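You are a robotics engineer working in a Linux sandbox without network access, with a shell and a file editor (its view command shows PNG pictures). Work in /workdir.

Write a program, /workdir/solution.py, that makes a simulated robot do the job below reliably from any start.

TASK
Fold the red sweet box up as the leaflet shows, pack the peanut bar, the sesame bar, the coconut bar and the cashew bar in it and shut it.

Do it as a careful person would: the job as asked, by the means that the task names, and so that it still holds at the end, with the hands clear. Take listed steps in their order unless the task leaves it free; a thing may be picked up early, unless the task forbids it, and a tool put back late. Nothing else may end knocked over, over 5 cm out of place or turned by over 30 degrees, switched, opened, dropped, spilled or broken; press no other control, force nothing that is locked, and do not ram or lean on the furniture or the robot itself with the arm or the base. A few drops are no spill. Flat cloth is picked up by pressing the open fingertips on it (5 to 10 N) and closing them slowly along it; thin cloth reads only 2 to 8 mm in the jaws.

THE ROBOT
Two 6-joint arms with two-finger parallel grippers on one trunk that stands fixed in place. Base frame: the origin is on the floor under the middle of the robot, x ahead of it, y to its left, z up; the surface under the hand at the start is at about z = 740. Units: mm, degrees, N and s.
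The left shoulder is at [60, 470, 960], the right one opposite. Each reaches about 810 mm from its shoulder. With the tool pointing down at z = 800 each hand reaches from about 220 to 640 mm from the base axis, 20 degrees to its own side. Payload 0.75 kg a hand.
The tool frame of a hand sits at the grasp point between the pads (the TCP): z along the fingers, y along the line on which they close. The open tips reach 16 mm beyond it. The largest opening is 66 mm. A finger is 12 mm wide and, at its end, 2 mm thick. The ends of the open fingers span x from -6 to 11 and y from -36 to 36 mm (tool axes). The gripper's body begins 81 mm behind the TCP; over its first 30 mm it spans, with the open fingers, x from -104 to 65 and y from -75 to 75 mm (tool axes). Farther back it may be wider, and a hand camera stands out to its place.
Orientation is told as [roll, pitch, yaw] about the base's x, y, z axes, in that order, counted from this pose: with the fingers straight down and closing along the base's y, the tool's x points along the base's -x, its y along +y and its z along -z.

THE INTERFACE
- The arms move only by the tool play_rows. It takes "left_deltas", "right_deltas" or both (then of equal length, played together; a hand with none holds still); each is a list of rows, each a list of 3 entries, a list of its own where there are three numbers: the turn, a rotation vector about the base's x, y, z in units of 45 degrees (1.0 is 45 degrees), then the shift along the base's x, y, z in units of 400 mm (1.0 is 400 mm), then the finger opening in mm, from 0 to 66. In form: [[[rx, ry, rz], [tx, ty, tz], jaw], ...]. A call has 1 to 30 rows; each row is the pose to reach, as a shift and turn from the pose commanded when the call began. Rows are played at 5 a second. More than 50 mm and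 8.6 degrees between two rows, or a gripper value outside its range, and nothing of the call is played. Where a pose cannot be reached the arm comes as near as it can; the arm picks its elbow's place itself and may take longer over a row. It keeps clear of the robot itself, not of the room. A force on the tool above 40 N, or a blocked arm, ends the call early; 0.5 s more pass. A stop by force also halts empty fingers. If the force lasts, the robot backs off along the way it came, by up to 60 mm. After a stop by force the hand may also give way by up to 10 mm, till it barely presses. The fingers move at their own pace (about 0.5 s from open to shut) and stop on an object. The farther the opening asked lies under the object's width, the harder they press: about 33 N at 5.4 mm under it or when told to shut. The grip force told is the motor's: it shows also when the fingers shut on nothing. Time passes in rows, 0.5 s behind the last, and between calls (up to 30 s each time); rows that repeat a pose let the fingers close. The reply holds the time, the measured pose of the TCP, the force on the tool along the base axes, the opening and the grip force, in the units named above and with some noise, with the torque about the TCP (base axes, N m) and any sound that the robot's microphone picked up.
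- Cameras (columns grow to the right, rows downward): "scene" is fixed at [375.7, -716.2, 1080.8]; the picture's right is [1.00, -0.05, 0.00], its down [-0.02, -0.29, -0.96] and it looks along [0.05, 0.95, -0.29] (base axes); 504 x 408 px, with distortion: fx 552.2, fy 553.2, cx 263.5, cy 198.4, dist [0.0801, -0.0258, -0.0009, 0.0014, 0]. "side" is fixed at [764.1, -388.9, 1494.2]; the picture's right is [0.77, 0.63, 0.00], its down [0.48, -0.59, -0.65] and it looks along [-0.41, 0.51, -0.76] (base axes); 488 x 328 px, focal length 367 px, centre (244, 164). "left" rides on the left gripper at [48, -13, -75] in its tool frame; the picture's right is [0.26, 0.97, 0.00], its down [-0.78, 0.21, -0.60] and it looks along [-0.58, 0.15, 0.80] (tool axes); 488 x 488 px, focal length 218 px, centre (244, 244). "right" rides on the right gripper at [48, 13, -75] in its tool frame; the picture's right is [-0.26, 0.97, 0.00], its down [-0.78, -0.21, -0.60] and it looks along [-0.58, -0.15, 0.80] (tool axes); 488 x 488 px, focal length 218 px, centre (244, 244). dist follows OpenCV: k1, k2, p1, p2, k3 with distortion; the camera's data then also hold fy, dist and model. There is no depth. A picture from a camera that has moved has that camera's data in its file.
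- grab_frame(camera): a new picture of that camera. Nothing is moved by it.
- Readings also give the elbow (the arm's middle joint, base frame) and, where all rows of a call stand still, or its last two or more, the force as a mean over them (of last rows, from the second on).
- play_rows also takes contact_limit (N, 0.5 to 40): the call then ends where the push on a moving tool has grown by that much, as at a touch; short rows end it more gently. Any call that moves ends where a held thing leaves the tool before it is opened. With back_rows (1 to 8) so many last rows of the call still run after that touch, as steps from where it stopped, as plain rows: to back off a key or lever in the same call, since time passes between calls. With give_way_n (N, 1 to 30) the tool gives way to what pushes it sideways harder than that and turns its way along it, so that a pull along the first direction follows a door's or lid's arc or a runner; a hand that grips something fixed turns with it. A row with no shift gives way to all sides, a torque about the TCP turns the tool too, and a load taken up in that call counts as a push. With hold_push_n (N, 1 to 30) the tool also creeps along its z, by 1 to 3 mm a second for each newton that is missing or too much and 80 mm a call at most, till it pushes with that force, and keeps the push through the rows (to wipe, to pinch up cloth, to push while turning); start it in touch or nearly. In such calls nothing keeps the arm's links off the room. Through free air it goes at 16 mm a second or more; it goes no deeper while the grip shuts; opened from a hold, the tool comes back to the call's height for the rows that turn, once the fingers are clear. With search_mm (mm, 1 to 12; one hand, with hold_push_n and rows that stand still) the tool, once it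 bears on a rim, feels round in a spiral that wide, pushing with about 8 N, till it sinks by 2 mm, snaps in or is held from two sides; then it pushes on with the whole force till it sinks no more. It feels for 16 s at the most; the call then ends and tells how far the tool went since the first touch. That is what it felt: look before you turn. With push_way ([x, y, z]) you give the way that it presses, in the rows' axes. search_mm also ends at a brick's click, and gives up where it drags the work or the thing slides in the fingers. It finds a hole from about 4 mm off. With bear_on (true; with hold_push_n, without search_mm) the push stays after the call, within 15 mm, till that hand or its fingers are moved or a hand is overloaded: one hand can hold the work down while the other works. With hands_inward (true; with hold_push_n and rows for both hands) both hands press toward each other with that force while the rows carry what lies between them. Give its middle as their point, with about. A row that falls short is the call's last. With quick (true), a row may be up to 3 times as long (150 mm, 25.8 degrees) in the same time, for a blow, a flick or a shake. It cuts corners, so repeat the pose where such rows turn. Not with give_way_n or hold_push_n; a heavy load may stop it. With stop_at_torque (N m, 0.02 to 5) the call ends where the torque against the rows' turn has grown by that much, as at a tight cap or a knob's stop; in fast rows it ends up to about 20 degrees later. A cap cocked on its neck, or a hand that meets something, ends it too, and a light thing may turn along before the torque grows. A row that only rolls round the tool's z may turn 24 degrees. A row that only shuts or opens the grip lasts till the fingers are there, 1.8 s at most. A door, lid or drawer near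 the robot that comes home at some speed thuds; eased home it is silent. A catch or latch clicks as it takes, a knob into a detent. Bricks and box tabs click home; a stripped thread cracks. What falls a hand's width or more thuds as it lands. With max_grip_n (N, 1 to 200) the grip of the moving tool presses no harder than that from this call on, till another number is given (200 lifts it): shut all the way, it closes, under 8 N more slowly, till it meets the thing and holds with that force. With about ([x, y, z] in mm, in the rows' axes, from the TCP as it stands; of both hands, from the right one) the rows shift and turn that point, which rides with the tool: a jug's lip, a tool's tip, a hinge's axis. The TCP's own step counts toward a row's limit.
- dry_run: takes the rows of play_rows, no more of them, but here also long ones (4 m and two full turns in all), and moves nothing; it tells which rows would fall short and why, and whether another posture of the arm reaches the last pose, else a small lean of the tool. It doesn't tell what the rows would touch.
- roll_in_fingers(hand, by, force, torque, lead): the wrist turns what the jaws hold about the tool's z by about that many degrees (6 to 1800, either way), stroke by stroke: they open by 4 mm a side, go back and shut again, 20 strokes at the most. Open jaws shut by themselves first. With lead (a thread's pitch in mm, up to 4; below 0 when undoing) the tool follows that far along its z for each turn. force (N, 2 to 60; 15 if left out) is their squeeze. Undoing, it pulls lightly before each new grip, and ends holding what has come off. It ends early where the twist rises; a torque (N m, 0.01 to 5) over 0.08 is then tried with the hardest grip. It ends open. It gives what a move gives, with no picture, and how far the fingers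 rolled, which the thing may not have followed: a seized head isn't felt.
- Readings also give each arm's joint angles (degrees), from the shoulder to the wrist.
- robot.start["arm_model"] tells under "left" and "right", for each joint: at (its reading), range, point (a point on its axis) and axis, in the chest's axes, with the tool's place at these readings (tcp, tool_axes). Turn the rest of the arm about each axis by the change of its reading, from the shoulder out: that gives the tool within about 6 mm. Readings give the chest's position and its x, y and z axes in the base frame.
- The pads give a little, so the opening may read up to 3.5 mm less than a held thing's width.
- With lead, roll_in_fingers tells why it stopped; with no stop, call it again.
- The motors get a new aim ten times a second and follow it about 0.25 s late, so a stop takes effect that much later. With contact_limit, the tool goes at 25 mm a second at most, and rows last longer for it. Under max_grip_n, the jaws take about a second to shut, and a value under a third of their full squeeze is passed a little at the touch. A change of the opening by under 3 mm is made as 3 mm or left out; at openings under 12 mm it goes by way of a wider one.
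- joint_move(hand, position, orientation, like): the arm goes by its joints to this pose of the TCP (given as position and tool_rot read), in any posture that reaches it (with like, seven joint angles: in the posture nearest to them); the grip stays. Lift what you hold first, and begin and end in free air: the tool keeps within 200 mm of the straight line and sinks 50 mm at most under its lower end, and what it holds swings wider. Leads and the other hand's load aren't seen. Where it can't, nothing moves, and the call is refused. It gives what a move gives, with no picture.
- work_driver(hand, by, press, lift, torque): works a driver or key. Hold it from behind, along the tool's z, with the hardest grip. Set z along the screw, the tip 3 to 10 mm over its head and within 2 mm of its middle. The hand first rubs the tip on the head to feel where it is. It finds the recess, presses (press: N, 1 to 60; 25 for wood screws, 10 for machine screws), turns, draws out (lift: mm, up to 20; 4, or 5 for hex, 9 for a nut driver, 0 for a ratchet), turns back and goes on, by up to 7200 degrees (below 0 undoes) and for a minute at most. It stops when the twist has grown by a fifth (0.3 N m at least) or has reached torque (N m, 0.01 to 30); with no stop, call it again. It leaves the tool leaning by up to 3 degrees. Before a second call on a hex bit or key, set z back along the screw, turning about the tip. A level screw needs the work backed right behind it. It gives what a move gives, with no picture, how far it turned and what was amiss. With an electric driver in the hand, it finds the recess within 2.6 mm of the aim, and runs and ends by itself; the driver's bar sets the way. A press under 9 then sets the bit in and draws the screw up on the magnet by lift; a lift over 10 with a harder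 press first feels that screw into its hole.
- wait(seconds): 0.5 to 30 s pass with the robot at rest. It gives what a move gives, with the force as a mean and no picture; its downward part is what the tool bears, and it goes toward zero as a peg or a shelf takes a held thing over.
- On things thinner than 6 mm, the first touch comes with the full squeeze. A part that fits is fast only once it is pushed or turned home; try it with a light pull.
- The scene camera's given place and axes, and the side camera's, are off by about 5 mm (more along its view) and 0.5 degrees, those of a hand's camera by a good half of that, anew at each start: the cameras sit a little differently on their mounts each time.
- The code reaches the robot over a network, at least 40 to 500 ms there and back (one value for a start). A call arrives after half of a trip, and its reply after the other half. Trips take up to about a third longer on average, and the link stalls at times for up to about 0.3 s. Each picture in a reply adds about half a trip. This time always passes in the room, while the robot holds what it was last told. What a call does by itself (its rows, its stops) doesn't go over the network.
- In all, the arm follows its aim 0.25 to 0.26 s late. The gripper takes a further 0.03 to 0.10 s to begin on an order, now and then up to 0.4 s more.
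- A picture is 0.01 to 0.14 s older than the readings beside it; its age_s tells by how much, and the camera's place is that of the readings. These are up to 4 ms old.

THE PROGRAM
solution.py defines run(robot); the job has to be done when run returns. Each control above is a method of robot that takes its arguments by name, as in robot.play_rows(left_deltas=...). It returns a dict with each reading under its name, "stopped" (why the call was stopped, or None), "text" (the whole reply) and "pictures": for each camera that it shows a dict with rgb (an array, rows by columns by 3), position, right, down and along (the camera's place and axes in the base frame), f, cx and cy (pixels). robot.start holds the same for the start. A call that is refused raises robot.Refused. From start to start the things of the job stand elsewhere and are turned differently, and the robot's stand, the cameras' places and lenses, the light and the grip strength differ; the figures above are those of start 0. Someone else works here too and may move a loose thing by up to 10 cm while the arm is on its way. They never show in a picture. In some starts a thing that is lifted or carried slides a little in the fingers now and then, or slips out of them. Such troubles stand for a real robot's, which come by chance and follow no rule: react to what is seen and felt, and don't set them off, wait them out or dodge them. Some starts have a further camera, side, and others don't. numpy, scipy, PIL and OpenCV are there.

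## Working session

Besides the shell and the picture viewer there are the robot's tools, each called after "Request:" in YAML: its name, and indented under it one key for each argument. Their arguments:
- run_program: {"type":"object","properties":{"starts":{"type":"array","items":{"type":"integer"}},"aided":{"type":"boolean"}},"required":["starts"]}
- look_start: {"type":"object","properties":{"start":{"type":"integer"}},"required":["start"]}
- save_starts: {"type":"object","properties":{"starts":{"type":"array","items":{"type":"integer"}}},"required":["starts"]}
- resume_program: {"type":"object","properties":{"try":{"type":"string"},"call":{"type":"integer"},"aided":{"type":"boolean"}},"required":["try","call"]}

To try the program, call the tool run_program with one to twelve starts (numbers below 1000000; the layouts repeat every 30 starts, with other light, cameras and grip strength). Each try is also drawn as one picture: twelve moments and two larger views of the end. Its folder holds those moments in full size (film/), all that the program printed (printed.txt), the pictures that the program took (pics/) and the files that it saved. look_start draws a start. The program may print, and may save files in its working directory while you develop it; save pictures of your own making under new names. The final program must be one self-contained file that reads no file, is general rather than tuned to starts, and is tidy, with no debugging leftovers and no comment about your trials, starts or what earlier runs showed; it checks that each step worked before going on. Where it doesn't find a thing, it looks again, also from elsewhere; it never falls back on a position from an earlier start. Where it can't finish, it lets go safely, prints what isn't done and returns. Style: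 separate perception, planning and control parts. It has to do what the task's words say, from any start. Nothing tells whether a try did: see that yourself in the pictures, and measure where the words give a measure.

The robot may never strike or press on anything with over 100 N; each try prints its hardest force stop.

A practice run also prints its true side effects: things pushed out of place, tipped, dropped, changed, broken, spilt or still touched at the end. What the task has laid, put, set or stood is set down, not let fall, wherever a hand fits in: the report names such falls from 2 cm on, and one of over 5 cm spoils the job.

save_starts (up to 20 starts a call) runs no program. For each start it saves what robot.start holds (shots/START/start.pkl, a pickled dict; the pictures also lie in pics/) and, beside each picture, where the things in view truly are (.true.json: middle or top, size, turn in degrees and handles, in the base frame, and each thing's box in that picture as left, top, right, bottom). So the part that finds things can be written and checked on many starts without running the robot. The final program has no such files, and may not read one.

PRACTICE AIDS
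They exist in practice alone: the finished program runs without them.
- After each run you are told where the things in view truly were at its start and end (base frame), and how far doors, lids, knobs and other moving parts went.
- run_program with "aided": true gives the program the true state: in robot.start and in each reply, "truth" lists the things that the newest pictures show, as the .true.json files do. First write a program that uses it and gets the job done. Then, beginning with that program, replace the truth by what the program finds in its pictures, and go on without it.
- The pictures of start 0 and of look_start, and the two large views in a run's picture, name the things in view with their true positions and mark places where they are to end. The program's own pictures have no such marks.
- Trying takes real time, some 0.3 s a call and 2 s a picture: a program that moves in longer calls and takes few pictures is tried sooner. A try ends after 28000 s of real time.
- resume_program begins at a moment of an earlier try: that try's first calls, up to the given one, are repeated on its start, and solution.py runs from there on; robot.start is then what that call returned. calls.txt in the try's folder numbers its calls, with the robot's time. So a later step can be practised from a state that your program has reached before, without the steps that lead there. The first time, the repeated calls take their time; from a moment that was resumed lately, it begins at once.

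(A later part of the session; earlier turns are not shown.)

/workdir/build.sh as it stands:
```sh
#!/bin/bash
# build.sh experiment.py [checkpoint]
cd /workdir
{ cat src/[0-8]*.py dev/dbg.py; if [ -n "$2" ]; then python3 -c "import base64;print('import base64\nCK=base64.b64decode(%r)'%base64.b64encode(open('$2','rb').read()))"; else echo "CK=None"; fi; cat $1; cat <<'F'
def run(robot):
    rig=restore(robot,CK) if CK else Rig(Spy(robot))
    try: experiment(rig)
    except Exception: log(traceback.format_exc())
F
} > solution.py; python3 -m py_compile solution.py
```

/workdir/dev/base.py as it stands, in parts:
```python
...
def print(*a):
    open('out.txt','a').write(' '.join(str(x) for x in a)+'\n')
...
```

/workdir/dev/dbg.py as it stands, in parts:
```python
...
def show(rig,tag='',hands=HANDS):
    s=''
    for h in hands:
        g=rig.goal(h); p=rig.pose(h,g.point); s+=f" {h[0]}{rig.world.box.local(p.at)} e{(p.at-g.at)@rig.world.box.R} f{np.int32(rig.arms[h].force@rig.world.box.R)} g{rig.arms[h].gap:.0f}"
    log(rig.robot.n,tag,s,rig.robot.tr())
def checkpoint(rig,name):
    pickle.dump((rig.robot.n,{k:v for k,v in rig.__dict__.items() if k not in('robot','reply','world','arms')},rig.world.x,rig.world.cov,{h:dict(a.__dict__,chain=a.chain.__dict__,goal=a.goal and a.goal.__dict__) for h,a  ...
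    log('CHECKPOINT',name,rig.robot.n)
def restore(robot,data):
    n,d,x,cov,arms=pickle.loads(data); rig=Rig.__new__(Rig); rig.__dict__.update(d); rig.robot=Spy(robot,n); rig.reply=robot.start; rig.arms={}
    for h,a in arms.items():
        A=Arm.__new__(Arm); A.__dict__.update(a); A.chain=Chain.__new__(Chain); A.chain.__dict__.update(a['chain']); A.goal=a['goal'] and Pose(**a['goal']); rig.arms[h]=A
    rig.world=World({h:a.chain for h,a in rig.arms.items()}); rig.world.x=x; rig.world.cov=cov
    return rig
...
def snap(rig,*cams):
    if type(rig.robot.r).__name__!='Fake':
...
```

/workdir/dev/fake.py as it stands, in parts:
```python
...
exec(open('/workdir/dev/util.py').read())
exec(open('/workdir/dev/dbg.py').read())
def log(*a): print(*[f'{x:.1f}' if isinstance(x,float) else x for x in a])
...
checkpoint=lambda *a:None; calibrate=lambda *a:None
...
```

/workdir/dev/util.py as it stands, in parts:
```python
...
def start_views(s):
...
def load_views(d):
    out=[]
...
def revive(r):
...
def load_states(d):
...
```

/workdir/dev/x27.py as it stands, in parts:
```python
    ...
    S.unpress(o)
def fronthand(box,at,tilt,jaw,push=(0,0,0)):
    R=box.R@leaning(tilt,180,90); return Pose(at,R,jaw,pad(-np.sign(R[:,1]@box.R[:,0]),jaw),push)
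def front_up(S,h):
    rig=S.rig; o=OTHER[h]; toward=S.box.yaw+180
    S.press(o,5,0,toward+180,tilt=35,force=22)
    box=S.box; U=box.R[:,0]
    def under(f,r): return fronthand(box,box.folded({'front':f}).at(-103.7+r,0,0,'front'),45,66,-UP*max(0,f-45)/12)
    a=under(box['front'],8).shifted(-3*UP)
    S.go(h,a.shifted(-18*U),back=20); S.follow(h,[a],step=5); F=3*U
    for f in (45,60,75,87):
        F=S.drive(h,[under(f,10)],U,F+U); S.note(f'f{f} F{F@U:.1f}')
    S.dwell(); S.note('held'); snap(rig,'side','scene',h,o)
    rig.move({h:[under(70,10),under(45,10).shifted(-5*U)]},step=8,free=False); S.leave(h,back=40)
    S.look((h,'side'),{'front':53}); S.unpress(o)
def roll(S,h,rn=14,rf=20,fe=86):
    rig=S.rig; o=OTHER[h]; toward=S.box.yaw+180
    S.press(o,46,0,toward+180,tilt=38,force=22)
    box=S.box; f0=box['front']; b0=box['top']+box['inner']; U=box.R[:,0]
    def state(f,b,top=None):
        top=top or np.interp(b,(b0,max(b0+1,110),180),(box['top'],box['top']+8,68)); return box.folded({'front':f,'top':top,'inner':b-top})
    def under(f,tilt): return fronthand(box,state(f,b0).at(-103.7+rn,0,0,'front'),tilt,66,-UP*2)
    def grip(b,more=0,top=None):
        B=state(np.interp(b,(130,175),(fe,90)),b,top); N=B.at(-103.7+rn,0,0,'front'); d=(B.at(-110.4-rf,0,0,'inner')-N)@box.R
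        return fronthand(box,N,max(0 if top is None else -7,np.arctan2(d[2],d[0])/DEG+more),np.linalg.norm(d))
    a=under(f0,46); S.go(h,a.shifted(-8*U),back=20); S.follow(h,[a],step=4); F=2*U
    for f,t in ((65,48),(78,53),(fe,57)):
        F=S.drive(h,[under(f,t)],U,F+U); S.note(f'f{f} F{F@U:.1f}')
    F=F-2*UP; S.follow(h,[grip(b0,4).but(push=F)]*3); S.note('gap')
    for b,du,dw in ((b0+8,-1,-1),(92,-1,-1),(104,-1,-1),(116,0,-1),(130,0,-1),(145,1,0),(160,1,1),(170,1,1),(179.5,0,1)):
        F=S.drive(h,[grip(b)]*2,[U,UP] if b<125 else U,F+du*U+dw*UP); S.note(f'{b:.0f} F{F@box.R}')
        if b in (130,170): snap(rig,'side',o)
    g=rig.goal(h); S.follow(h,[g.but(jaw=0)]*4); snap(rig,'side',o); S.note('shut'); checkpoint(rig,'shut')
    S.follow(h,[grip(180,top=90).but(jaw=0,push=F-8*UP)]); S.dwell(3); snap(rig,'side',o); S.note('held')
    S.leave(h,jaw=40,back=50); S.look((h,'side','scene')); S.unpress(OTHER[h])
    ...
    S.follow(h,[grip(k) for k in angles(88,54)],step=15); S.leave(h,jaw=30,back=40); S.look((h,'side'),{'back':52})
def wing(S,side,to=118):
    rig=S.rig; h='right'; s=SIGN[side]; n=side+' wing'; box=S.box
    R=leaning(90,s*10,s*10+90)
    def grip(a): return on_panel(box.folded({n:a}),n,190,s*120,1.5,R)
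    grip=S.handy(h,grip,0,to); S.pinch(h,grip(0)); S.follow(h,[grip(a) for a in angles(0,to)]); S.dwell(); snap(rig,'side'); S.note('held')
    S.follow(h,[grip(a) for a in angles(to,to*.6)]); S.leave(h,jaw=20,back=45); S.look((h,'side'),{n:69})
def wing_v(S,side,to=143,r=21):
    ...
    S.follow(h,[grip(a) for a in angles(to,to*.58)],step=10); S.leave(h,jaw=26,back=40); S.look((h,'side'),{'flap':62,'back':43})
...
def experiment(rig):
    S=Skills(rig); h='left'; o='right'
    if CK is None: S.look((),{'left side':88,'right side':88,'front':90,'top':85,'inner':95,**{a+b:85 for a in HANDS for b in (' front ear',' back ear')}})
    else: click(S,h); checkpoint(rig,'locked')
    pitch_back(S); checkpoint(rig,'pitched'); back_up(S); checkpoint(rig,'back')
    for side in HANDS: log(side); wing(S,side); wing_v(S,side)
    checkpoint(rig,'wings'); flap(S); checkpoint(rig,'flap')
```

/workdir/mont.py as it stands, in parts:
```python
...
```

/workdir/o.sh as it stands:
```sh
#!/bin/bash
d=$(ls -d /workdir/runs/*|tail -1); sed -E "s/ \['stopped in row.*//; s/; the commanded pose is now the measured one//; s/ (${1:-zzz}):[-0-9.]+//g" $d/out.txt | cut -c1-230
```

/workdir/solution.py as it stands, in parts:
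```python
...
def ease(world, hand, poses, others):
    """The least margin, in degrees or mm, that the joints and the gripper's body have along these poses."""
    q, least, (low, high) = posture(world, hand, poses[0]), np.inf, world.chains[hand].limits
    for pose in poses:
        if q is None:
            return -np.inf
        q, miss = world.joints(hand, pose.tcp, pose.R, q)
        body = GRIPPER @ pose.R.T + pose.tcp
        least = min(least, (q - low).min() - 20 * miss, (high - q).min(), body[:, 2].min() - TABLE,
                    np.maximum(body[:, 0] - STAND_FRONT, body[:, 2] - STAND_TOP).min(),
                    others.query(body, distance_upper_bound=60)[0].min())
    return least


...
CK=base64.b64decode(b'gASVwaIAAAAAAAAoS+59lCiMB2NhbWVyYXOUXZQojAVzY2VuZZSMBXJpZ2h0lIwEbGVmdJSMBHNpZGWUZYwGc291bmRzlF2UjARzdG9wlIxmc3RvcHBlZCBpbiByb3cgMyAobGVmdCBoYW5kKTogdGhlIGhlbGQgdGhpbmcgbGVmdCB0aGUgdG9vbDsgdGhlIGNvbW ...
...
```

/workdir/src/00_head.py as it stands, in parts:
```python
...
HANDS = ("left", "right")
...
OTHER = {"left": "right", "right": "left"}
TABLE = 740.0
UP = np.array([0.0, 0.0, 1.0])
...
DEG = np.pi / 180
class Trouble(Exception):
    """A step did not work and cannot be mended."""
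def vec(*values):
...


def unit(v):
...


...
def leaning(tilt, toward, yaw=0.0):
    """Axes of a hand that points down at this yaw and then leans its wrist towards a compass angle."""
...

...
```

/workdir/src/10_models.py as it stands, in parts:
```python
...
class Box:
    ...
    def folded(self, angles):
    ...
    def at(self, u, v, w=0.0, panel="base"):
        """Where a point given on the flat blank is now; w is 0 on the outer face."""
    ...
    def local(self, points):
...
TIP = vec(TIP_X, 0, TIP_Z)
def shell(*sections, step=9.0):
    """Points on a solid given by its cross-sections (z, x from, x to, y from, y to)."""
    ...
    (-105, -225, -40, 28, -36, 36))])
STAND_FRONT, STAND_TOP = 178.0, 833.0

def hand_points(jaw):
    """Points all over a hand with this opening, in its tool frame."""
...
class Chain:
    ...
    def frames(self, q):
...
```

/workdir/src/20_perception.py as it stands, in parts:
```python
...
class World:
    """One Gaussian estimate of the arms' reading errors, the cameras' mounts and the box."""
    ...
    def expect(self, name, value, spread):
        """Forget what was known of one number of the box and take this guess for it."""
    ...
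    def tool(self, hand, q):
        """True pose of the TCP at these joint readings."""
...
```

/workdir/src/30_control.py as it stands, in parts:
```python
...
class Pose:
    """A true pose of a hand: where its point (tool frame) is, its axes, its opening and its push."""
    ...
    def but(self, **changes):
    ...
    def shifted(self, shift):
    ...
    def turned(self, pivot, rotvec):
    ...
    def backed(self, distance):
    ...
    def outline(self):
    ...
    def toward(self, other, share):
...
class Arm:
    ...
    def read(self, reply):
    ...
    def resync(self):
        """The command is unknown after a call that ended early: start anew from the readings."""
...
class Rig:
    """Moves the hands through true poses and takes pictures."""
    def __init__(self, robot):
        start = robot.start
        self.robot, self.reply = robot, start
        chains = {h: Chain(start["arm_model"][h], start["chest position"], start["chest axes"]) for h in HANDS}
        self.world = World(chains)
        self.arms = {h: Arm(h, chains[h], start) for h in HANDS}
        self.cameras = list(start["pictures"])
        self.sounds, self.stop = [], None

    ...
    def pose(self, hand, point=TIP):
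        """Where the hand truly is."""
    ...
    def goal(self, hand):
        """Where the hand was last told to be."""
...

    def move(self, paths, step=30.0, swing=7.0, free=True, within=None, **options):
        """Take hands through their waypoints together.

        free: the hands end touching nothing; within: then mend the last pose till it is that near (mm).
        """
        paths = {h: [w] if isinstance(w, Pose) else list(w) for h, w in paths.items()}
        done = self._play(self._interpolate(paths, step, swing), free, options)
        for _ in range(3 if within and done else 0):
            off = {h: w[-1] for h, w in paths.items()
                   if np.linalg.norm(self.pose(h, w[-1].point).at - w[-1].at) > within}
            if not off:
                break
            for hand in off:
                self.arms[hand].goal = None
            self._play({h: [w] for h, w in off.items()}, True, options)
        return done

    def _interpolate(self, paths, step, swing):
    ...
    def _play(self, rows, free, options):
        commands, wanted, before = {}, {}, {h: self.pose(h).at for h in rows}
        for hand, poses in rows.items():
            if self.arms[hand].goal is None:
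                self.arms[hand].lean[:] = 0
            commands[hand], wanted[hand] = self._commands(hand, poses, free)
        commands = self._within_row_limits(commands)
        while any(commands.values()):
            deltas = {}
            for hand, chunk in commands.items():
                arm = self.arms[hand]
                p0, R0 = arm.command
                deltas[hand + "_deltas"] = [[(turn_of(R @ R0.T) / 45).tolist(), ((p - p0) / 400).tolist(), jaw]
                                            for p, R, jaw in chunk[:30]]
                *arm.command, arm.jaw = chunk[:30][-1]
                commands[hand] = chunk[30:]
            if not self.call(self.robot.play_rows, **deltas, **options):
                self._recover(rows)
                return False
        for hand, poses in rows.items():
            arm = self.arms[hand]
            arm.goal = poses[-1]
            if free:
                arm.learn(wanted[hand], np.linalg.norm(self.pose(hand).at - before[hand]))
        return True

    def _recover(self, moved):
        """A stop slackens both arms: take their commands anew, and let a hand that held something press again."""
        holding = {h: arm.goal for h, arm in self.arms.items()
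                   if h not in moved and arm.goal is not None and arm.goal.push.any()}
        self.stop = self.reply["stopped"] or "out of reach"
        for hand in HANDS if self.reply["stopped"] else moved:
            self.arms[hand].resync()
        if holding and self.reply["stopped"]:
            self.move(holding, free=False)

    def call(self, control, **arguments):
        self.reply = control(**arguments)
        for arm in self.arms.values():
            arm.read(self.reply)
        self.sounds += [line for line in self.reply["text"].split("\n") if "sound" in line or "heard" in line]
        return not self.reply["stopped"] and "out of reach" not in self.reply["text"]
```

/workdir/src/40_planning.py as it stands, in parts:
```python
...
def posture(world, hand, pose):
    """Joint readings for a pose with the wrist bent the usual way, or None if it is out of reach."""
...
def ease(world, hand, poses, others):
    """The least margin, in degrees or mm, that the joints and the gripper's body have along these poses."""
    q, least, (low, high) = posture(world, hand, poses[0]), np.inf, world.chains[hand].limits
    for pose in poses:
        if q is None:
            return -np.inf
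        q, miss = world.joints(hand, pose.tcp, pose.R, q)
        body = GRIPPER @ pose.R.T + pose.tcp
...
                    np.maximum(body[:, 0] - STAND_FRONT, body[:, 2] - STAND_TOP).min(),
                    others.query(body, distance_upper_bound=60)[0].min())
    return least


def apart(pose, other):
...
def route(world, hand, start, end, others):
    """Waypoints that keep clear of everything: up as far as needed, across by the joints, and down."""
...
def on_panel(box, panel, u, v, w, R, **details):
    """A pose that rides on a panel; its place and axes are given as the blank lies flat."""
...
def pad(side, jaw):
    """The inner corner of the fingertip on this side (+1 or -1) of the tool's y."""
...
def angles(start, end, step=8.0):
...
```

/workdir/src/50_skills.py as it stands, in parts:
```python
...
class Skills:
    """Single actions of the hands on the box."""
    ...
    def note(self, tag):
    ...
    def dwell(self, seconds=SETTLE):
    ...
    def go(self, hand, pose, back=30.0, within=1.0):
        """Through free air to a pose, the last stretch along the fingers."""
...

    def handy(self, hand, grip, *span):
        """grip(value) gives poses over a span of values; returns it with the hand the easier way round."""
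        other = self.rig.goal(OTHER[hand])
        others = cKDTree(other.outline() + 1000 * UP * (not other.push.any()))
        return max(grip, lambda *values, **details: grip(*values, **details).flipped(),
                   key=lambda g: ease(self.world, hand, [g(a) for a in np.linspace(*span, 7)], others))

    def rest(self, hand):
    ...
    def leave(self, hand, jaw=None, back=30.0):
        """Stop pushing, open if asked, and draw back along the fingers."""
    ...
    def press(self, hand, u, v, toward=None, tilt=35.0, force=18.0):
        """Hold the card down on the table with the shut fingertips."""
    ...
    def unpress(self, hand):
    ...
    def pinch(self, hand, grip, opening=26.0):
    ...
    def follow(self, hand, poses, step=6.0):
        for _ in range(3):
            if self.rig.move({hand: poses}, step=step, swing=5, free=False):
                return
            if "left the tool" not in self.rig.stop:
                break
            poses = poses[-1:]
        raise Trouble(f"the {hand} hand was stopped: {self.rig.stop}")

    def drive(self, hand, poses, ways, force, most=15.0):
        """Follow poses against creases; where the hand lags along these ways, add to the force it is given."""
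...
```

```bash
cd /workdir && python3 - <<'E'
import re
s=open('src/40_planning.py').read()
s=s.replace("least = min(least, (q - low).min() - 20 * miss, (high - q).min(), body[:, 2].min() - TABLE,","least = min(least, (q - low).min() - 20 * miss, (high - q).min(), q[4] - 10, body[:, 2].min() - TABLE,")
open('src/40_planning.py','w').write(s)
E
cat > dev/an16.py <<'E'
exec(open('/workdir/dev/util.py').read())
d,ch,vs,T=start_views(2); W=World(ch)
for x0,vp in ((390,0),(390,30),(410,30)):
    for n,v in zip(('x','y','yaw'),(x0,47,-81)): W.expect(n,v,1)
    B=W.box
    L=Pose(B.at(-59,vp,25),B.R@leaning(0,180,90),10); tree=cKDTree(L.outline()); res=[]
    for v in (-60,-75,-88):
      for tilt in (15,20,25,30,35):
        for tw in (-120,-105,-90,-75,-60):
          for yaw in (0,180):
            p=Pose(B.at(-56,v,47),B.R@leaning(tilt,tw,yaw)); q=posture(W,'right',p)
            if q is None: continue
            P=p.outline(); st=np.maximum(P[:,0]-STAND_FRONT,P[:,2]-STAND_TOP).min()
            res.append((round(min(st,apart(p,L)-8,q[4]-5,175-abs(q[5]),70-q[1]+15)),v,tilt,tw,yaw,round(st),round(apart(p,L)),np.int32(q).tolist()))
    print(x0,vp); [print('  ',r) for r in sorted(res,reverse=True)[:4]]
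E
python3 dev/an16.py
```

```text
390 0
   (10, -75, 35, -60, 180, 11, 18, [72, 45, 77, -36, 32, 0])
   (10, -75, 30, -75, 180, 11, 18, [74, 50, 64, -30, 48, -7])
   (10, -75, 30, -105, 180, 10, 18, [76, 65, 36, -30, 76, -15])
   (10, -88, 25, -75, 180, 10, 19, [73, 51, 62, -24, 52, -12])
390 30
   (19, -60, 30, -90, 180, 19, 29, [74, 58, 50, -31, 61, -12])
   (18, -60, 35, -60, 180, 21, 26, [71, 46, 74, -34, 32, -2])
   (17, -60, 30, -75, 180, 21, 25, [72, 52, 62, -29, 48, -9])
   (17, -60, 30, -105, 180, 18, 25, [75, 68, 30, -30, 78, -18])
410 30
   (26, -60, 35, -90, 180, 29, 35, [73, 58, 51, -37, 59, -9])
   (25, -75, 35, -60, 180, 25, 34, [70, 46, 74, -34, 32, -3])
   (25, -75, 30, -75, 180, 25, 33, [72, 52, 62, -29, 48, -10])
   (23, -88, 25, -75, 180, 23, 34, [71, 52, 59, -23, 52, -15])
```

```bash
cd /workdir && python3 - <<'E'
s=open('dev/x27.py').read()
i=s.index('def fronthand'); j=s.index('def wing(')
k=s.index('FLIP=')
new='''def fronthand(box,at,tilt,jaw,push=(0,0,0)):
    R=box.R@leaning(tilt,180,90); return Pose(at,R,jaw,pad(-np.sign(R[:,1]@box.R[:,0]),jaw),push)
'''+s[s.index('def front_up'):s.index('def roll')]+'''def roll(S,h,rn=14,rf=20,fe=86,v=40):
    rig=S.rig; o=OTHER[h]; toward=S.box.yaw+180
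    S.press(o,46,v-15,toward+180,tilt=38,force=22)
    box=S.box; f0=box['front']; b0=box['top']+box['inner']; U=box.R[:,0]
    def state(f,b):
        top=np.interp(b,(b0,max(b0+1,110),180),(box['top'],box['top']+8,68)); return box.folded({'front':f,'top':top,'inner':b-top})
    def under(f,tilt): return fronthand(box,state(f,b0).at(-103.7+rn,v,0,'front'),tilt,66,-UP*2)
    def grip(b,more=0):
        B=state(np.interp(b,(130,175),(fe,90)),b); N=B.at(-103.7+rn,v,0,'front'); d=(B.at(-110.4-rf,v,0,'inner')-N)@box.R
        return fronthand(box,N,max(0,np.arctan2(d[2],d[0])/DEG+more),np.linalg.norm(d))
    a=under(f0,46); S.go(h,a.shifted(-8*U),back=20); S.follow(h,[a],step=4); F=2*U
    for f,t in ((65,48),(78,53),(fe,57)):
        F=S.drive(h,[under(f,t)],U,F+U)
    F=F-2*UP; S.follow(h,[grip(b0,4).but(push=F)]*3); S.note('gap')
    for b,du,dw in ((b0+8,-1,-1),(92,-1,-1),(104,-1,-1),(116,0,-1),(130,0,-1),(145,1,0),(160,1,1),(170,1,1),(179.5,0,1)):
        F=S.drive(h,[grip(b)]*2,[U,UP] if b<125 else U,F+du*U+dw*UP)
        if b in (130,160): snap(rig,'side'); S.note(f'{b:.0f} F{F@box.R}')
    g=rig.goal(h); S.follow(h,[g.but(jaw=0)]*4); snap(rig,'side',o); S.note('shut'); checkpoint(rig,'shut')
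def click(S,h):
    rig=S.rig; o=OTHER[h]
    g=rig.goal(h); g=g.but(at=rig.pose(h,g.point).at,jaw=0,push=-8*UP)
    S.follow(h,[g]); S.unpress(o); S.look((o,'side')); box=S.box
    p=Pose(box.at(-55.5,-58,48.5),box.R@leaning(28,-80,180))
    S.go(o,p.shifted(6*UP),back=20); rig.sounds=[]
    for F,G in ((4,8),(10,10),(16,14),(21,17),(25,20),(28,22)):
        rig.move({o:[p.but(push=-F*UP)],h:[g.but(push=-G*UP)]},step=3,free=False); S.dwell(1.5); snap(rig,'side'); show(rig,f'F{F}')
        if rig.sounds: break
    S.unpress(o); S.rest(o); S.leave(h,jaw=30,back=50); S.look((h,o,'side'),{'front':90,'top':85,'inner':95})
def back_up(S):
    rig=S.rig; h='right'; o='left'; box=S.box; U=box.R[:,0]
    hold=Pose(box.at(-59.2,0,22),box.R@leaning(0,180,90)); S.pinch(o,hold,30)
    S.follow(o,[hold.turned(box.at(-64,0,0),-box.R[:,1]*a).but(push=-2*UP) for a in (3,6.5)]); snap(rig,'side',h); S.note('tilted')
    def grip(k,**kw): return on_panel(box.folded({'back':k}),'flap',230,0,1.5,leaning(90,0,90),**kw)
    def under(k,depth,tilt,jaw=44):
        R=box.R@leaning(tilt,0,90); return Pose(box.folded({'back':k}).at(251.2,0,0,'flap')+depth*R[:,2],R,jaw,pad(-np.sign(R[2,1]),jaw))
    a=Pose(box.at(240,0,6),box.R@leaning(44,0,90),66); a=a.but(point=pad(-np.sign(a.R[2,1]),66))
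    S.go(h,a.shifted(26*U),back=20); S.follow(h,[a,a.shifted(10*UP)],step=8); snap(rig,'side',h); S.note('under')
    S.leave(o,jaw=30,back=45); S.press(o,20,0,box.yaw+180,tilt=28,force=20); snap(rig,'side',h); S.note('pressed')
    S.follow(h,[under(14,16,48,56),under(24,19,54),under(34,21,56)],step=8); snap(rig,'side',h); S.note('lifted')
    S.follow(h,[under(34,21,56,j) for j in (30,18,8)]+[grip(34)]*3); S.note('pinched')
    S.follow(h,[grip(k) for k in angles(34,88)],step=15); S.dwell(); snap(rig,'side'); S.note('held')
    S.follow(h,[grip(k) for k in angles(88,54)],step=15); S.leave(h,jaw=30,back=40); S.look((h,'side'),{'back':52})
'''
tail='''FLIP={'left':180,'right':0}; LIKE={'left':1,'right':1}; SLANT=0
def experiment(rig):
    S=Skills(rig); h='left'; o='right'
    if CK is None: S.look((),{'left side':88,'right side':88,'front':53,'top':20,'inner':47,**{a+b:85 for a in HANDS for b in (' front ear',' back ear')}})
    roll(S,h); click(S,h); checkpoint(rig,'locked')
    if CK and S.box['front']<80: return
    back_up(S); checkpoint(rig,'back')
    for side in HANDS: log(side); wing(S,side); wing_v(S,side)
    checkpoint(rig,'wings')
'''
open('dev/x28.py','w').write(s[:i]+new+s[j:k]+tail)
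E
timeout 500 python3 dev/fake.py dev/x28.py 392 45 -81 2>&1 | tail -50
```

```text
  - gap l[ 27  39 112 108  48 -59] r[41 53 73 49 42  6]
  - 130 F[ 2. -0. -7.] l[38 35 94 27 35 27] r[41 53 73 49 42  6]
   ? call 15  left {'hand': 0}
  - 160 F[ 4. -0. -6.] l[44 44 74  0 60 53] r[41 53 73 49 42  6]
  - shut l[44 44 75  0 60 53] r[41 53 73 49 42  6]
24 F4  l[-64.1  40.   28.6] e[0. 0. 0.] f[0 0 0] g0 r[-55.5 -58.   48.5] e[ 0. -0. -0.] f[0 0 0] g0 
26 F10  l[-64.1  40.   28.6] e[0. 0. 0.] f[0 0 0] g0 r[-55.5 -58.   48.5] e[ 0. -0. -0.] f[0 0 0] g0 
28 F16  l[-64.1  40.   28.6] e[0. 0. 0.] f[0 0 0] g0 r[-55.5 -58.   48.5] e[ 0. -0. -0.] f[0 0 0] g0 
30 F21  l[-64.1  40.   28.6] e[0. 0. 0.] f[0 0 0] g0 r[-55.5 -58.   48.5] e[ 0. -0. -0.] f[0 0 0] g0 
32 F25  l[-64.1  40.   28.6] e[0. 0. 0.] f[0 0 0] g0 r[-55.5 -58.   48.5] e[ 0. -0. -0.] f[0 0 0] g0 
34 F28  l[-64.1  40.   28.6] e[0. 0. 0.] f[0 0 0] g0 r[-55.5 -58.   48.5] e[ 0. -0. -0.] f[0 0 0] g0 
  - tilted l[46 37 90  5 46 52] r[ 29   6 119  37  45   3]
  - under l[46 37 90  5 46 52] r[ 21  37 102  62  49 -34]
  - pressed l[46 43 88 33 28 19] r[ 21  37 102  62  49 -34]
  - lifted l[46 43 88 33 28 19] r[ 21  31 103  71  58 -35]
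  - pinched l[46 43 88 33 28 19] r[ 19  33 103  71  59 -39]
  - held l[46 43 88 33 28 19] r[51 47 41  1 89 42]
left
   ? call 52  right {'limit': -2}
   ? call 53  right {'limit': -2}
   ? call 54  right {'limit': -4}
  - held l[46 43 88 33 28 19] r[  34   42   67   28   56 -103]
  - at 99 l[46 43 88 33 28 19] r[29 46 65 41 60 41]
  - at 129 l[46 43 88 33 28 19] r[29 46 66 41 59 26]
  - at 143 l[46 43 88 33 28 19] r[29 46 66 41 59 19]
  - held l[46 43 88 33 28 19] r[29 46 66 41 59 19]
right
  - held l[46 43 88 33 28 19] r[ 42  21 104  37  47 125]
   ? call 70  right {'flap': 0}
  - at 99 l[46 43 88 33 28 19] r[ 39  19 115  57  38 -54]
  - at 129 l[46 43 88 33 28 19] r[ 39  20 114  57  39 -38]
  - at 143 l[46 43 88 33 28 19] r[ 39  20 114  57  39 -31]
  - held l[46 43 88 33 28 19] r[ 39  20 114  57  39 -31]
calls 76 rows 586 cpu 4
```

```bash
cd /workdir && ./build.sh dev/x28.py runs/034_start2/frontup.ck && echo ok
```

```text
ok
```

Request:
resume_program:
  try: "034_start2"
  call: 200
  aided: true

```text
start 2: the program ran to its end; ended at 555 s after 48 calls; force stops 0; side effects: sweet box front is still touched; sweet box inner is still touched; picture: runs/040_start2/film.png
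truly, at the start (base frame, mm): red sweet box middle [380.0, -21.0, 741.0], turned -91.0 degrees; peanut bar middle [338.0, 253.0, 748.0], turned -105.0 degrees; red sweet box inside top [381.0, -21.0, 743.0], turned -91.0 degrees; sesame bar middle [489.0, 209.0, 748.0], turned 85.0 degrees; coconut bar middle [281.0, -263.0, 748.0], turned 62.0 degrees; cashew bar middle [376.0, -287.0, 748.0], turned 52.0 degrees; red sweet box right side middle [377.0, -144.0, 741.0], turned to 0.0 degrees (shut 90.0, open 0.0); red sweet box right back ear middle [459.0, -145.0, 741.0], turned to 0.0 degrees (shut 90.0, open 0.0); red sweet box right front ear middle [292.0, -141.0, 741.0], turned to -0.0 degrees (shut 90.0, open 0.0); red sweet box back wall middle [463.0, -24.0, 741.0], turned to -0.0 degrees (shut 90.0, open 0.0); red sweet box right lid wing middle [541.0, -138.0, 741.0], turned to 0.0 degrees (shut 90.0, open 0.0); red sweet box front wall middle [296.0, -19.0, 741.0], turned to -0.0 degrees (shut 90.0, open 0.0); red sweet box wall top middle [273.0, -19.0, 741.0], turned to -0.0 degrees (shut 90.0, open 0.0); red sweet box inner wall middle [249.0, -18.0, 741.0], turned to 0.0 degrees (shut 90.0, open 0.0); red sweet box lid middle [541.0, -26.0, 741.0], turned to -0.0 degrees (shut 90.0, open 0.0); red sweet box left front ear middle [298.0, 103.0, 741.0], turned to -0.0 degrees (shut 90.0, open 0.0)
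truly, at the end (base frame, mm): red sweet box middle [392.0, 52.0, 742.0], turned -171.0 degrees; peanut bar middle [338.0, 253.0, 748.0], turned -105.0 degrees; red sweet box inside top [392.0, 50.0, 743.0], turned -171.0 degrees; sesame bar middle [494.0, 212.0, 748.0], turned 89.0 degrees; coconut bar middle [281.0, -263.0, 748.0], turned 62.0 degrees; cashew bar middle [376.0, -287.0, 748.0], turned 52.0 degrees; red sweet box left front ear middle [459.0, 122.0, 763.0], turned to 89.9 degrees (shut 90.0, open 0.0); red sweet box wall top middle [383.0, 111.0, 785.0], turned to 38.0 degrees (shut 90.0, open 0.0); red sweet box inner wall middle [384.0, 103.0, 768.0], turned to 125.2 degrees (shut 90.0, open 0.0); red sweet box front wall middle [383.0, 113.0, 762.0], turned to 90.6 degrees (shut 90.0, open 0.0); red sweet box left side middle [493.0, 67.0, 762.0], turned to 87.2 degrees (shut 90.0, open 0.0); red sweet box right front ear middle [307.0, 99.0, 763.0], turned to 89.9 degrees (shut 90.0, open 0.0); red sweet box left back ear middle [480.0, 1.0, 763.0], turned to 79.0 degrees (shut 90.0, open 0.0); red sweet box back wall middle [404.0, -31.0, 742.0], turned to -0.0 degrees (shut 90.0, open 0.0); red sweet box right side middle [291.0, 36.0, 762.0], turned to 87.2 degrees (shut 90.0, open 0.0); red sweet box right back ear middle [323.0, -23.0, 763.0], turned to 79.7 degrees (shut 90.0, open 0.0)
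truly, parts that move: red sweet box right side turns from 90 (shut) to 0 (open) degrees: 0 at the start, 0 to 87.2 on the way, 87.2 at the end; red sweet box right back ear turns from 90 (shut) to 0 (open) degrees: 0 at the start, 0 to 79.9 on the way, 79.7 at the end; red sweet box right front ear turns from 90 (shut) to 0 (open) degrees: -0 at the start, -0 to 101.6 on the way, 89.9 at the end; red sweet box back wall turns from 90 (shut) to 0 (open) degrees: -0 at the start, -0.3 to 8.5 on the way, -0 at the end; red sweet box right lid wing turns from 90 (shut) to 0 (open) degrees: 0 at the start, 0 to 0.1 on the way, 0.1 at the end; red sweet box front wall turns from 90 (shut) to 0 (open) degrees: -0 at the start, -0.1 to 92 on the way, 90.6 at the end; red sweet box wall top turns from 90 (shut) to 0 (open) degrees: -0 at the start, -0 to 39.4 on the way, 38 at the end; red sweet box inner wall turns from 90 (shut) to 0 (open) degrees: 0 at the start, 0 to 125.2 on the way, 125.2 at the end
```

```bash
cd /workdir && ./o.sh 'lbe|rbe'
```

```text
211 gap  l[-62.4  35.6  28.7] e[ 3.5 -4.4  0.3] f[-1  2  4] g37 front:90.8 top:20.3 inner:46.9 ls:80.8 lfe:92.3 rfe:92.7 box[393  46 741] y-81
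  !call 225 stopped stopped in row 3 (left hand): the held thing left the tool
  !call 227 stopped stopped in row 2 (left hand): the held thing left the tool
  !call 228 stopped stopped in row 1 (left hand): the held thing left the tool
230 130 F[ 0.1 -0.  -3.8]  l[-66.4  39.   27.4] e[-0.4 -1.  -1. ] f[ 2  2 -1] g24 r[45.8 26.3  5.7] e[0. 0. 0.] f[0 1 0] g0 front:87.2 top:31.6 inner:102.8 ls:84.1 lfe:89.1 rfe:89.1 box[393  46 742] y-81
  !call 231 stopped stopped in row 4 (left hand): the held thing left the tool
  !call 233 stopped stopped in row 4 (left hand): the held thing left the tool
   ? call 234  left {'hand': 0}
235 160 F[ 1.3 -0.  -2.8]  l[-64.2  38.8  28. ] e[ 0.6 -1.2 -0.6] f[-3 -2 -4] g15 r[45.8 26.1  5.5] e[0. 0. 0.] f[-1  2  0] g0 front:90.4 top:34.5 inner:123.9 ls:86.5 lfe:89.8 rfe:89.8 box[392  46 742] y-81
243 shut  l[-66.1  39.8  27.6] e[-2.  -0.2 -1. ] f[11  6  0] g13 r[45.8 26.   5.4] e[0. 0. 0.] f[0 1 0] g0 front:90.6 top:37.2 inner:124.8 ls:86.8 lfe:89.9 rfe:89.9 box[393  51 742] y-82
CHECKPOINT shut 243
247 look ('right', 'side') 203 [389.2  51.2 -81.1] front:90.6 top:37.9 inner:124.9 ls:87.0 lfe:89.9 rfe:89.9 box[392  52 742] y-81
  !call 248 stopped None ['right hand out of reach, approached as far as the arm can: row 20 (row 20: the arm would meet the other arm; short by 4.0 mm and 2.0 degrees)']
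Traceback (most recent call last):
  File "solution.py", line 1271, in run
    try: experiment(rig)
         ~~~~~~~~~~^^^^^
  File "solution.py", line 1264, in experiment
    roll(S,h); click(S,h); checkpoint(rig,'locked')
               ~~~~~^^^^^
  File "solution.py", line 1225, in click
    S.go(o,p.shifted(6*UP),back=20); rig.sounds=[]
    ~~~~^^^^^^^^^^^^^^^^^^^^^^^^^^^
  File "solution.py", line 920, in go
    raise Trouble(f"the {hand} hand was stopped on its way")
<run_path>.Trouble: the right hand was stopped on its way
```

```bash
cd /workdir && tail -3 runs/040_start2/calls.txt | cut -c1-300; python3 - <<'E'
exec(open('/workdir/dev/util.py').read())
S=load_states('runs/040_start2'); V=load_views('runs/040_start2'); W,v=revive(V[-1]); B=W.box
for r in S[-2:]:
    print(r['n'])
    for h in HANDS:
        if h in r:
            p,R=W.tool(h,r[h]['q']); print(h,r[h]['q'],B.local(p+R@TIP),B.R.T@R[:,2],B.R.T@R[:,0]); print(W.chains[h].frames(r[h]['q'])[2])
P={}
for h in HANDS:
    p,R=W.tool(h,S[-1][h]['q']); P[h]=Pose(p+R@TIP,R,0)
print(apart(*P.values()))
for h in HANDS:
    p,R=W.chains[h].pose(S[-1][h]['q']); P[h]=Pose(p+R@TIP,R,0)
print('by readings',apart(*P.values()))
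a,b=P['left'].outline(),P['right'].outline(); d,i=cKDTree(a).query(b); k=d.argmin(); print(hand_points(0)[i[k]],hand_points(0)[k])
E
```

```text
246 548.6 s grab_frame
247 548.9 s grab_frame
248 554.3 s play_rows
245
left [44.77 43.84 76.97 -1.19 57.18 50.63] [-62.26  39.8   27.37] [ 0.01 -0.   -1.  ] [ 0. -1.  0.]
[[  59.9   469.9   911.9 ]
 [  59.9   469.9   959.9 ]
 [ 237.92  293.33 1135.06]
 [ 359.9   172.31 1032.61]
 [ 420.86  111.87  981.37]
 [ 424.75  110.61  876.74]]
right [40.35 45.81 74.91 47.38 45.21 10.63] [47.52 24.23 61.85] [-0.61  0.   -0.79] [-0.11 -0.99  0.08]
[[  59.9  -470.1   911.9 ]
 [  59.9  -470.1   959.9 ]
 [ 255.47 -303.92 1126.35]
 [ 386.46 -192.63 1024.18]
 [ 452.03 -136.95  973.1 ]
 [ 445.3   -70.89  892.13]]
248
left [44.73 43.85 76.97 -1.09 57.24 50.54] [-62.46  39.7   27.28] [ 0.01 -0.   -1.  ] [ 0. -1.  0.]
[[  59.9   469.9   911.9 ]
 [  59.9   469.9   959.9 ]
 [ 238.06  293.42 1135.02]
 [ 360.11  172.5  1032.54]
 [ 421.11  112.1   981.29]
 [ 424.81  110.82  876.64]]
right [ 63.27  37.39  64.63  -9.21  62.34 -14.19] [  5.16 -48.68 155.4 ] [-0.11  0.3  -0.95] [ 0.94 -0.29 -0.2 ]
[[  59.9  -470.1   911.9 ]
 [  59.9  -470.1   959.9 ]
 [ 163.13 -265.1  1162.11]
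 [ 251.09  -90.44 1120.42]
 [ 295.11   -3.04 1099.62]
 [ 321.17   15.63  999.93]]
37.436120633064924
by readings 35.247187718449
[  28.  -36. -225.] [-33.   -63.46 -77.  ]
```

View /workdir/runs/040_start2/film.png

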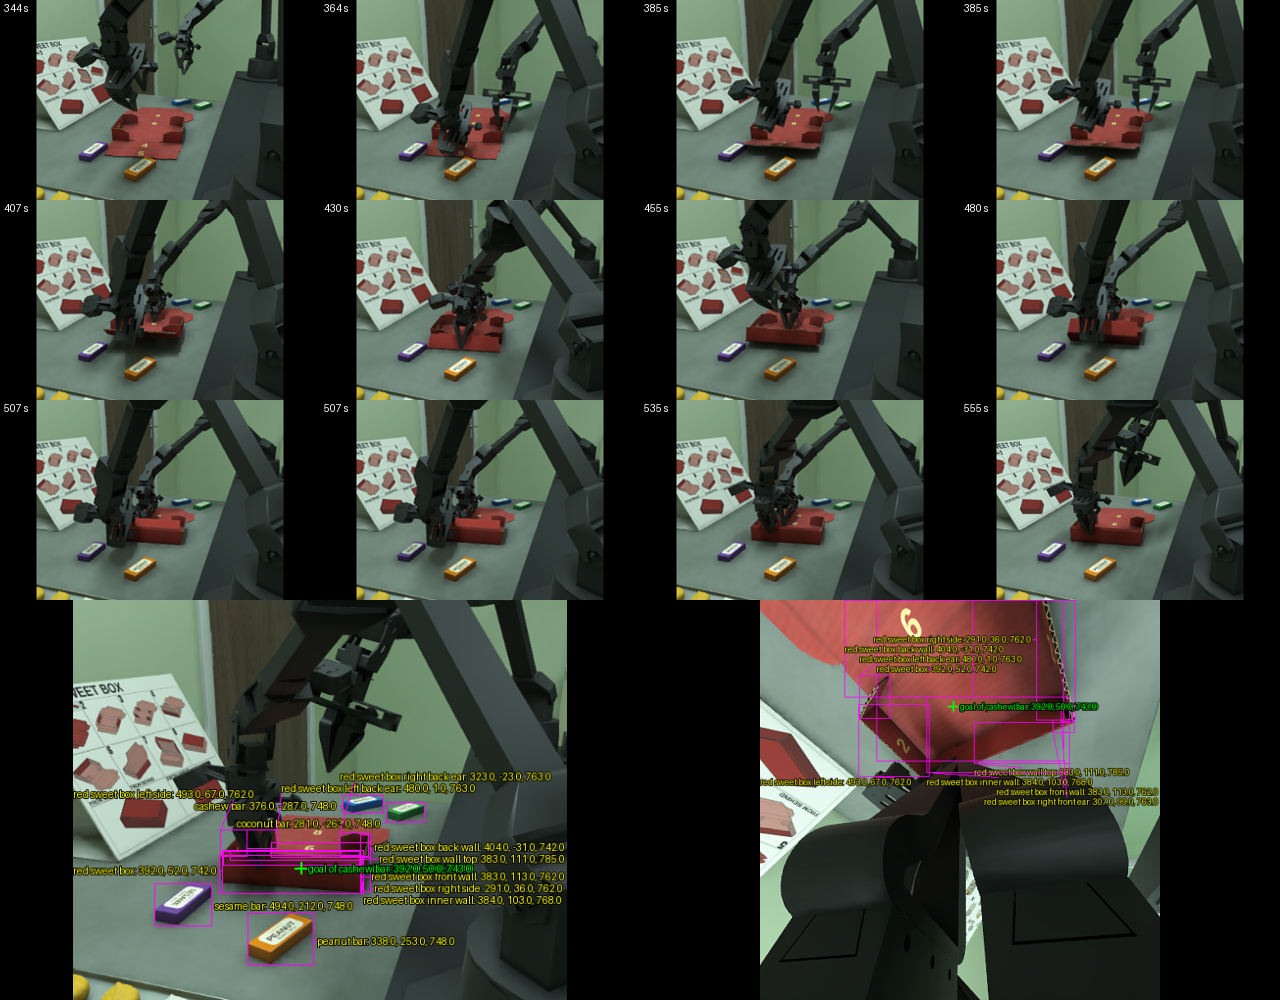

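```bash
cd /workdir && python3 - <<'E'
s=open('src/30_control.py').read()
s=s.replace("self.sounds, self.stop = [], None","self.sounds, self.stop, self.holds = [], None, {}")
s=s.replace('''        done = self._play(self._interpolate(paths, step, swing), free, options)
        for _ in range(3 if''','''        self.holds = {h: pose for h, pose in self.holds.items() if h not in paths}
        self._press_again()
        done = self._play(self._interpolate(paths, step, swing), free, options)
        self.holds.update({h: w[-1] for h, w in paths.items() if done and w[-1].push.any()})
        for _ in range(3 if''')
i=s.index('    def _recover'); j=s.index('    def call(')
s=s[:i]+'''    def _press_again(self):
        """A stop slackens both arms, so a hand that was holding something has to press anew."""
        for _ in range(4):
            slack = {h: [pose] for h, pose in self.holds.items() if self.arms[h].goal is None}
            if slack:
                self._play(self._interpolate(slack, 10, 5), False, {})

'''+s[j:]
s=s.replace('''                self._recover(rows)
''','''                self.stop = self.reply["stopped"] or "out of reach"
                for hand in HANDS if self.reply["stopped"] else rows:
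                    self.arms[hand].resync()
''')
s=s.replace('''    def move(self, paths''','''    def bulk(self, hand):
        """Points on a hand and, with a margin, around its forearm."""
        elbow, _, wrist = self.world.chains[hand].frames(self.arms[hand].q)[2][2:5]
        return np.vstack([self.goal(hand).outline(), *(p + 60 * BALL for p in np.linspace(elbow, wrist, 9))])

    def move(self, paths''')
open('src/30_control.py','w').write(s)
s=open('src/10_models.py').read()
s=s.replace("STAND_FRONT, STAND_TOP =","BALL = np.array([unit(p) for p in shell((-1, -1, 1, -1, 1), (1, -1, 1, -1, 1), step=0.6)])\nSTAND_FRONT, STAND_TOP =")
open('src/10_models.py','w').write(s)
s=open('src/50_skills.py').read()
i=s.index('    def go('); j=s.index('    def handy')
s=s[:i]+'''    def go(self, hand, pose, back=30.0, within=1.0, via=None):
        """Through free air to a pose; the last stretch is along the fingers, or from a shift via."""
        rig, other = self.rig, OTHER[hand]
        if other not in rig.holds and not rig.goal(other).jaw < 1 and apart(rig.goal(other), pose) < 45:
            self.rest(other)
        near = pose.backed(back) if via is None else pose.shifted(via)
        way = route(self.world, hand, rig.goal(hand), near, rig.bulk(other))
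        last = near.toward(pose, max(0.0, 1 - 8 / (np.linalg.norm(near.at - pose.at) + 1e-6)))
        if not rig.move({hand: way + [last, pose]}, step=40, swing=8, within=within):
            raise Trouble(f"the {hand} hand was stopped on its way")

'''+s[j:]
s=s.replace("        for _ in range(3):\n            if self.rig.move({hand: poses}","        for _ in range(8):\n            if self.rig.move({hand: poses}")
open('src/50_skills.py','w').write(s)
s=open('dev/dbg.py').read()
s=s.replace("rig=Rig.__new__(Rig); rig.__dict__.update(d);","rig=Rig.__new__(Rig); rig.__dict__.update(d); rig.holds={};")
s=s.replace("if k not in('robot','reply','world','arms')","if k not in('robot','reply','world','arms','holds')")
s=s.replace("    rig.world=World({h:a.chain","    rig.holds={h:a.goal for h,a in rig.arms.items() if a.goal and a.goal.push.any()}\n    rig.world=World({h:a.chain")
open('dev/dbg.py','w').write(s)
s=open('dev/x28.py').read()
s=s.replace("N=B.at(-103.7+rn,v,0,'front'); d=(B.at(-110.4-rf,v,0,'inner')-N)@box.R","e=np.interp(b,(110,160),(0,7)); N=B.at(-103.7+rn+e,v,0,'front'); d=(B.at(-110.4-rf-e,v,0,'inner')-N)@box.R")
s=s.replace("(145,1,0),(160,1,1),(170,1,1),(179.5,0,1)","(145,1,-1),(160,1,0),(170,1,0),(179.5,0,1)").replace("[U,UP] if b<125 else U","[U,UP]")
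s=s.replace("S.go(o,p.shifted(6*UP),back=20); rig.sounds","S.go(o,p.shifted(6*UP),via=box.R@vec(80,0,15)); rig.sounds")
open('dev/x28.py','w').write(s)
E
timeout 500 python3 dev/fake.py dev/x28.py 392 45 -81 2>&1 | grep -v '^  -' | head -30;  ./build.sh dev/x28.py runs/034_start2/frontup.ck
```

```text
   ? call 15  left {'hand': 0}
   ? call 16  left {'hand': 0}
23 F4  l[-64.1  40.   21.6] e[0. 0. 0.] f[0 0 0] g0 r[-55.5 -58.   48.5] e[ 0. -0. -0.] f[0 0 0] g0 
25 F10  l[-64.1  40.   21.6] e[0. 0. 0.] f[0 0 0] g0 r[-55.5 -58.   48.5] e[ 0. -0. -0.] f[0 0 0] g0 
27 F16  l[-64.1  40.   21.6] e[0. 0. 0.] f[0 0 0] g0 r[-55.5 -58.   48.5] e[ 0. -0. -0.] f[0 0 0] g0 
29 F21  l[-64.1  40.   21.6] e[0. 0. 0.] f[0 0 0] g0 r[-55.5 -58.   48.5] e[ 0. -0. -0.] f[0 0 0] g0 
31 F25  l[-64.1  40.   21.6] e[0. 0. 0.] f[0 0 0] g0 r[-55.5 -58.   48.5] e[ 0. -0. -0.] f[0 0 0] g0 
33 F28  l[-64.1  40.   21.6] e[0. 0. 0.] f[0 0 0] g0 r[-55.5 -58.   48.5] e[ 0. -0. -0.] f[0 0 0] g0 
   ? call 35  right {'hand': -1}
left
   ? call 51  right {'limit': -2}
   ? call 52  right {'limit': -2}
   ? call 53  right {'limit': -4}
right
   ? call 69  right {'flap': 0}
calls 75 rows 584 cpu 4
```

Request:
resume_program:
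  try: "034_start2"
  call: 200
  aided: true

```text
start 2: the program ran to its end; ended at 580 s after 64 calls; force stops 0; side effects: sweet box front is still touched; sweet box inner is still touched; picture: runs/041_start2/film.png
truly, at the start (base frame, mm): red sweet box middle [380.0, -21.0, 741.0], turned -91.0 degrees; peanut bar middle [338.0, 253.0, 748.0], turned -105.0 degrees; red sweet box inside top [381.0, -21.0, 743.0], turned -91.0 degrees; sesame bar middle [489.0, 209.0, 748.0], turned 85.0 degrees; coconut bar middle [281.0, -263.0, 748.0], turned 62.0 degrees; cashew bar middle [376.0, -287.0, 748.0], turned 52.0 degrees; red sweet box right side middle [377.0, -144.0, 741.0], turned to 0.0 degrees (shut 90.0, open 0.0); red sweet box right back ear middle [459.0, -145.0, 741.0], turned to 0.0 degrees (shut 90.0, open 0.0); red sweet box right front ear middle [292.0, -141.0, 741.0], turned to -0.0 degrees (shut 90.0, open 0.0); red sweet box back wall middle [463.0, -24.0, 741.0], turned to -0.0 degrees (shut 90.0, open 0.0); red sweet box right lid wing middle [541.0, -138.0, 741.0], turned to 0.0 degrees (shut 90.0, open 0.0); red sweet box front wall middle [296.0, -19.0, 741.0], turned to -0.0 degrees (shut 90.0, open 0.0); red sweet box wall top middle [273.0, -19.0, 741.0], turned to -0.0 degrees (shut 90.0, open 0.0); red sweet box inner wall middle [249.0, -18.0, 741.0], turned to 0.0 degrees (shut 90.0, open 0.0); red sweet box lid middle [541.0, -26.0, 741.0], turned to -0.0 degrees (shut 90.0, open 0.0); red sweet box left front ear middle [298.0, 103.0, 741.0], turned to -0.0 degrees (shut 90.0, open 0.0)
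truly, at the end (base frame, mm): red sweet box middle [391.0, 45.0, 742.0], turned -172.0 degrees; peanut bar middle [338.0, 253.0, 748.0], turned -105.0 degrees; red sweet box inside top [392.0, 44.0, 743.0], turned -172.0 degrees; sesame bar middle [494.0, 212.0, 748.0], turned 89.0 degrees; coconut bar middle [281.0, -263.0, 748.0], turned 62.0 degrees; cashew bar middle [376.0, -287.0, 748.0], turned 52.0 degrees; red sweet box wall top middle [383.0, 104.0, 783.0], turned to 81.2 degrees (shut 90.0, open 0.0); red sweet box inner wall middle [383.0, 101.0, 763.0], turned to 99.4 degrees (shut 90.0, open 0.0); red sweet box front wall middle [382.0, 107.0, 762.0], turned to 89.7 degrees (shut 90.0, open 0.0); red sweet box left side middle [492.0, 60.0, 762.0], turned to 88.6 degrees (shut 90.0, open 0.0); red sweet box right front ear middle [307.0, 93.0, 763.0], turned to 89.5 degrees (shut 90.0, open 0.0); red sweet box right side middle [290.0, 30.0, 762.0], turned to 88.6 degrees (shut 90.0, open 0.0); red sweet box left back ear middle [479.0, -6.0, 762.0], turned to 79.0 degrees (shut 90.0, open 0.0); red sweet box back wall middle [403.0, -37.0, 742.0], turned to -0.0 degrees (shut 90.0, open 0.0); red sweet box right back ear middle [322.0, -29.0, 762.0], turned to 79.7 degrees (shut 90.0, open 0.0); red sweet box lid middle [415.0, -114.0, 742.0], turned to 0.0 degrees (shut 90.0, open 0.0)
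truly, parts that move: red sweet box right side turns from 90 (shut) to 0 (open) degrees: 0 at the start, 0 to 88.6 on the way, 88.6 at the end; red sweet box right back ear turns from 90 (shut) to 0 (open) degrees: 0 at the start, 0 to 79.8 on the way, 79.7 at the end; red sweet box right front ear turns from 90 (shut) to 0 (open) degrees: -0 at the start, -0 to 92.7 on the way, 89.5 at the end; red sweet box back wall turns from 90 (shut) to 0 (open) degrees: -0 at the start, -0 to -0 on the way, -0 at the end; red sweet box right lid wing turns from 90 (shut) to 0 (open) degrees: 0 at the start, 0 to 0 on the way, 0 at the end; red sweet box front wall turns from 90 (shut) to 0 (open) degrees: -0 at the start, -0 to 90.8 on the way, 89.7 at the end; red sweet box wall top turns from 90 (shut) to 0 (open) degrees: -0 at the start, -0 to 81.2 on the way, 81.2 at the end; red sweet box inner wall turns from 90 (shut) to 0 (open) degrees: 0 at the start, 0 to 123.5 on the way, 99.4 at the end
```

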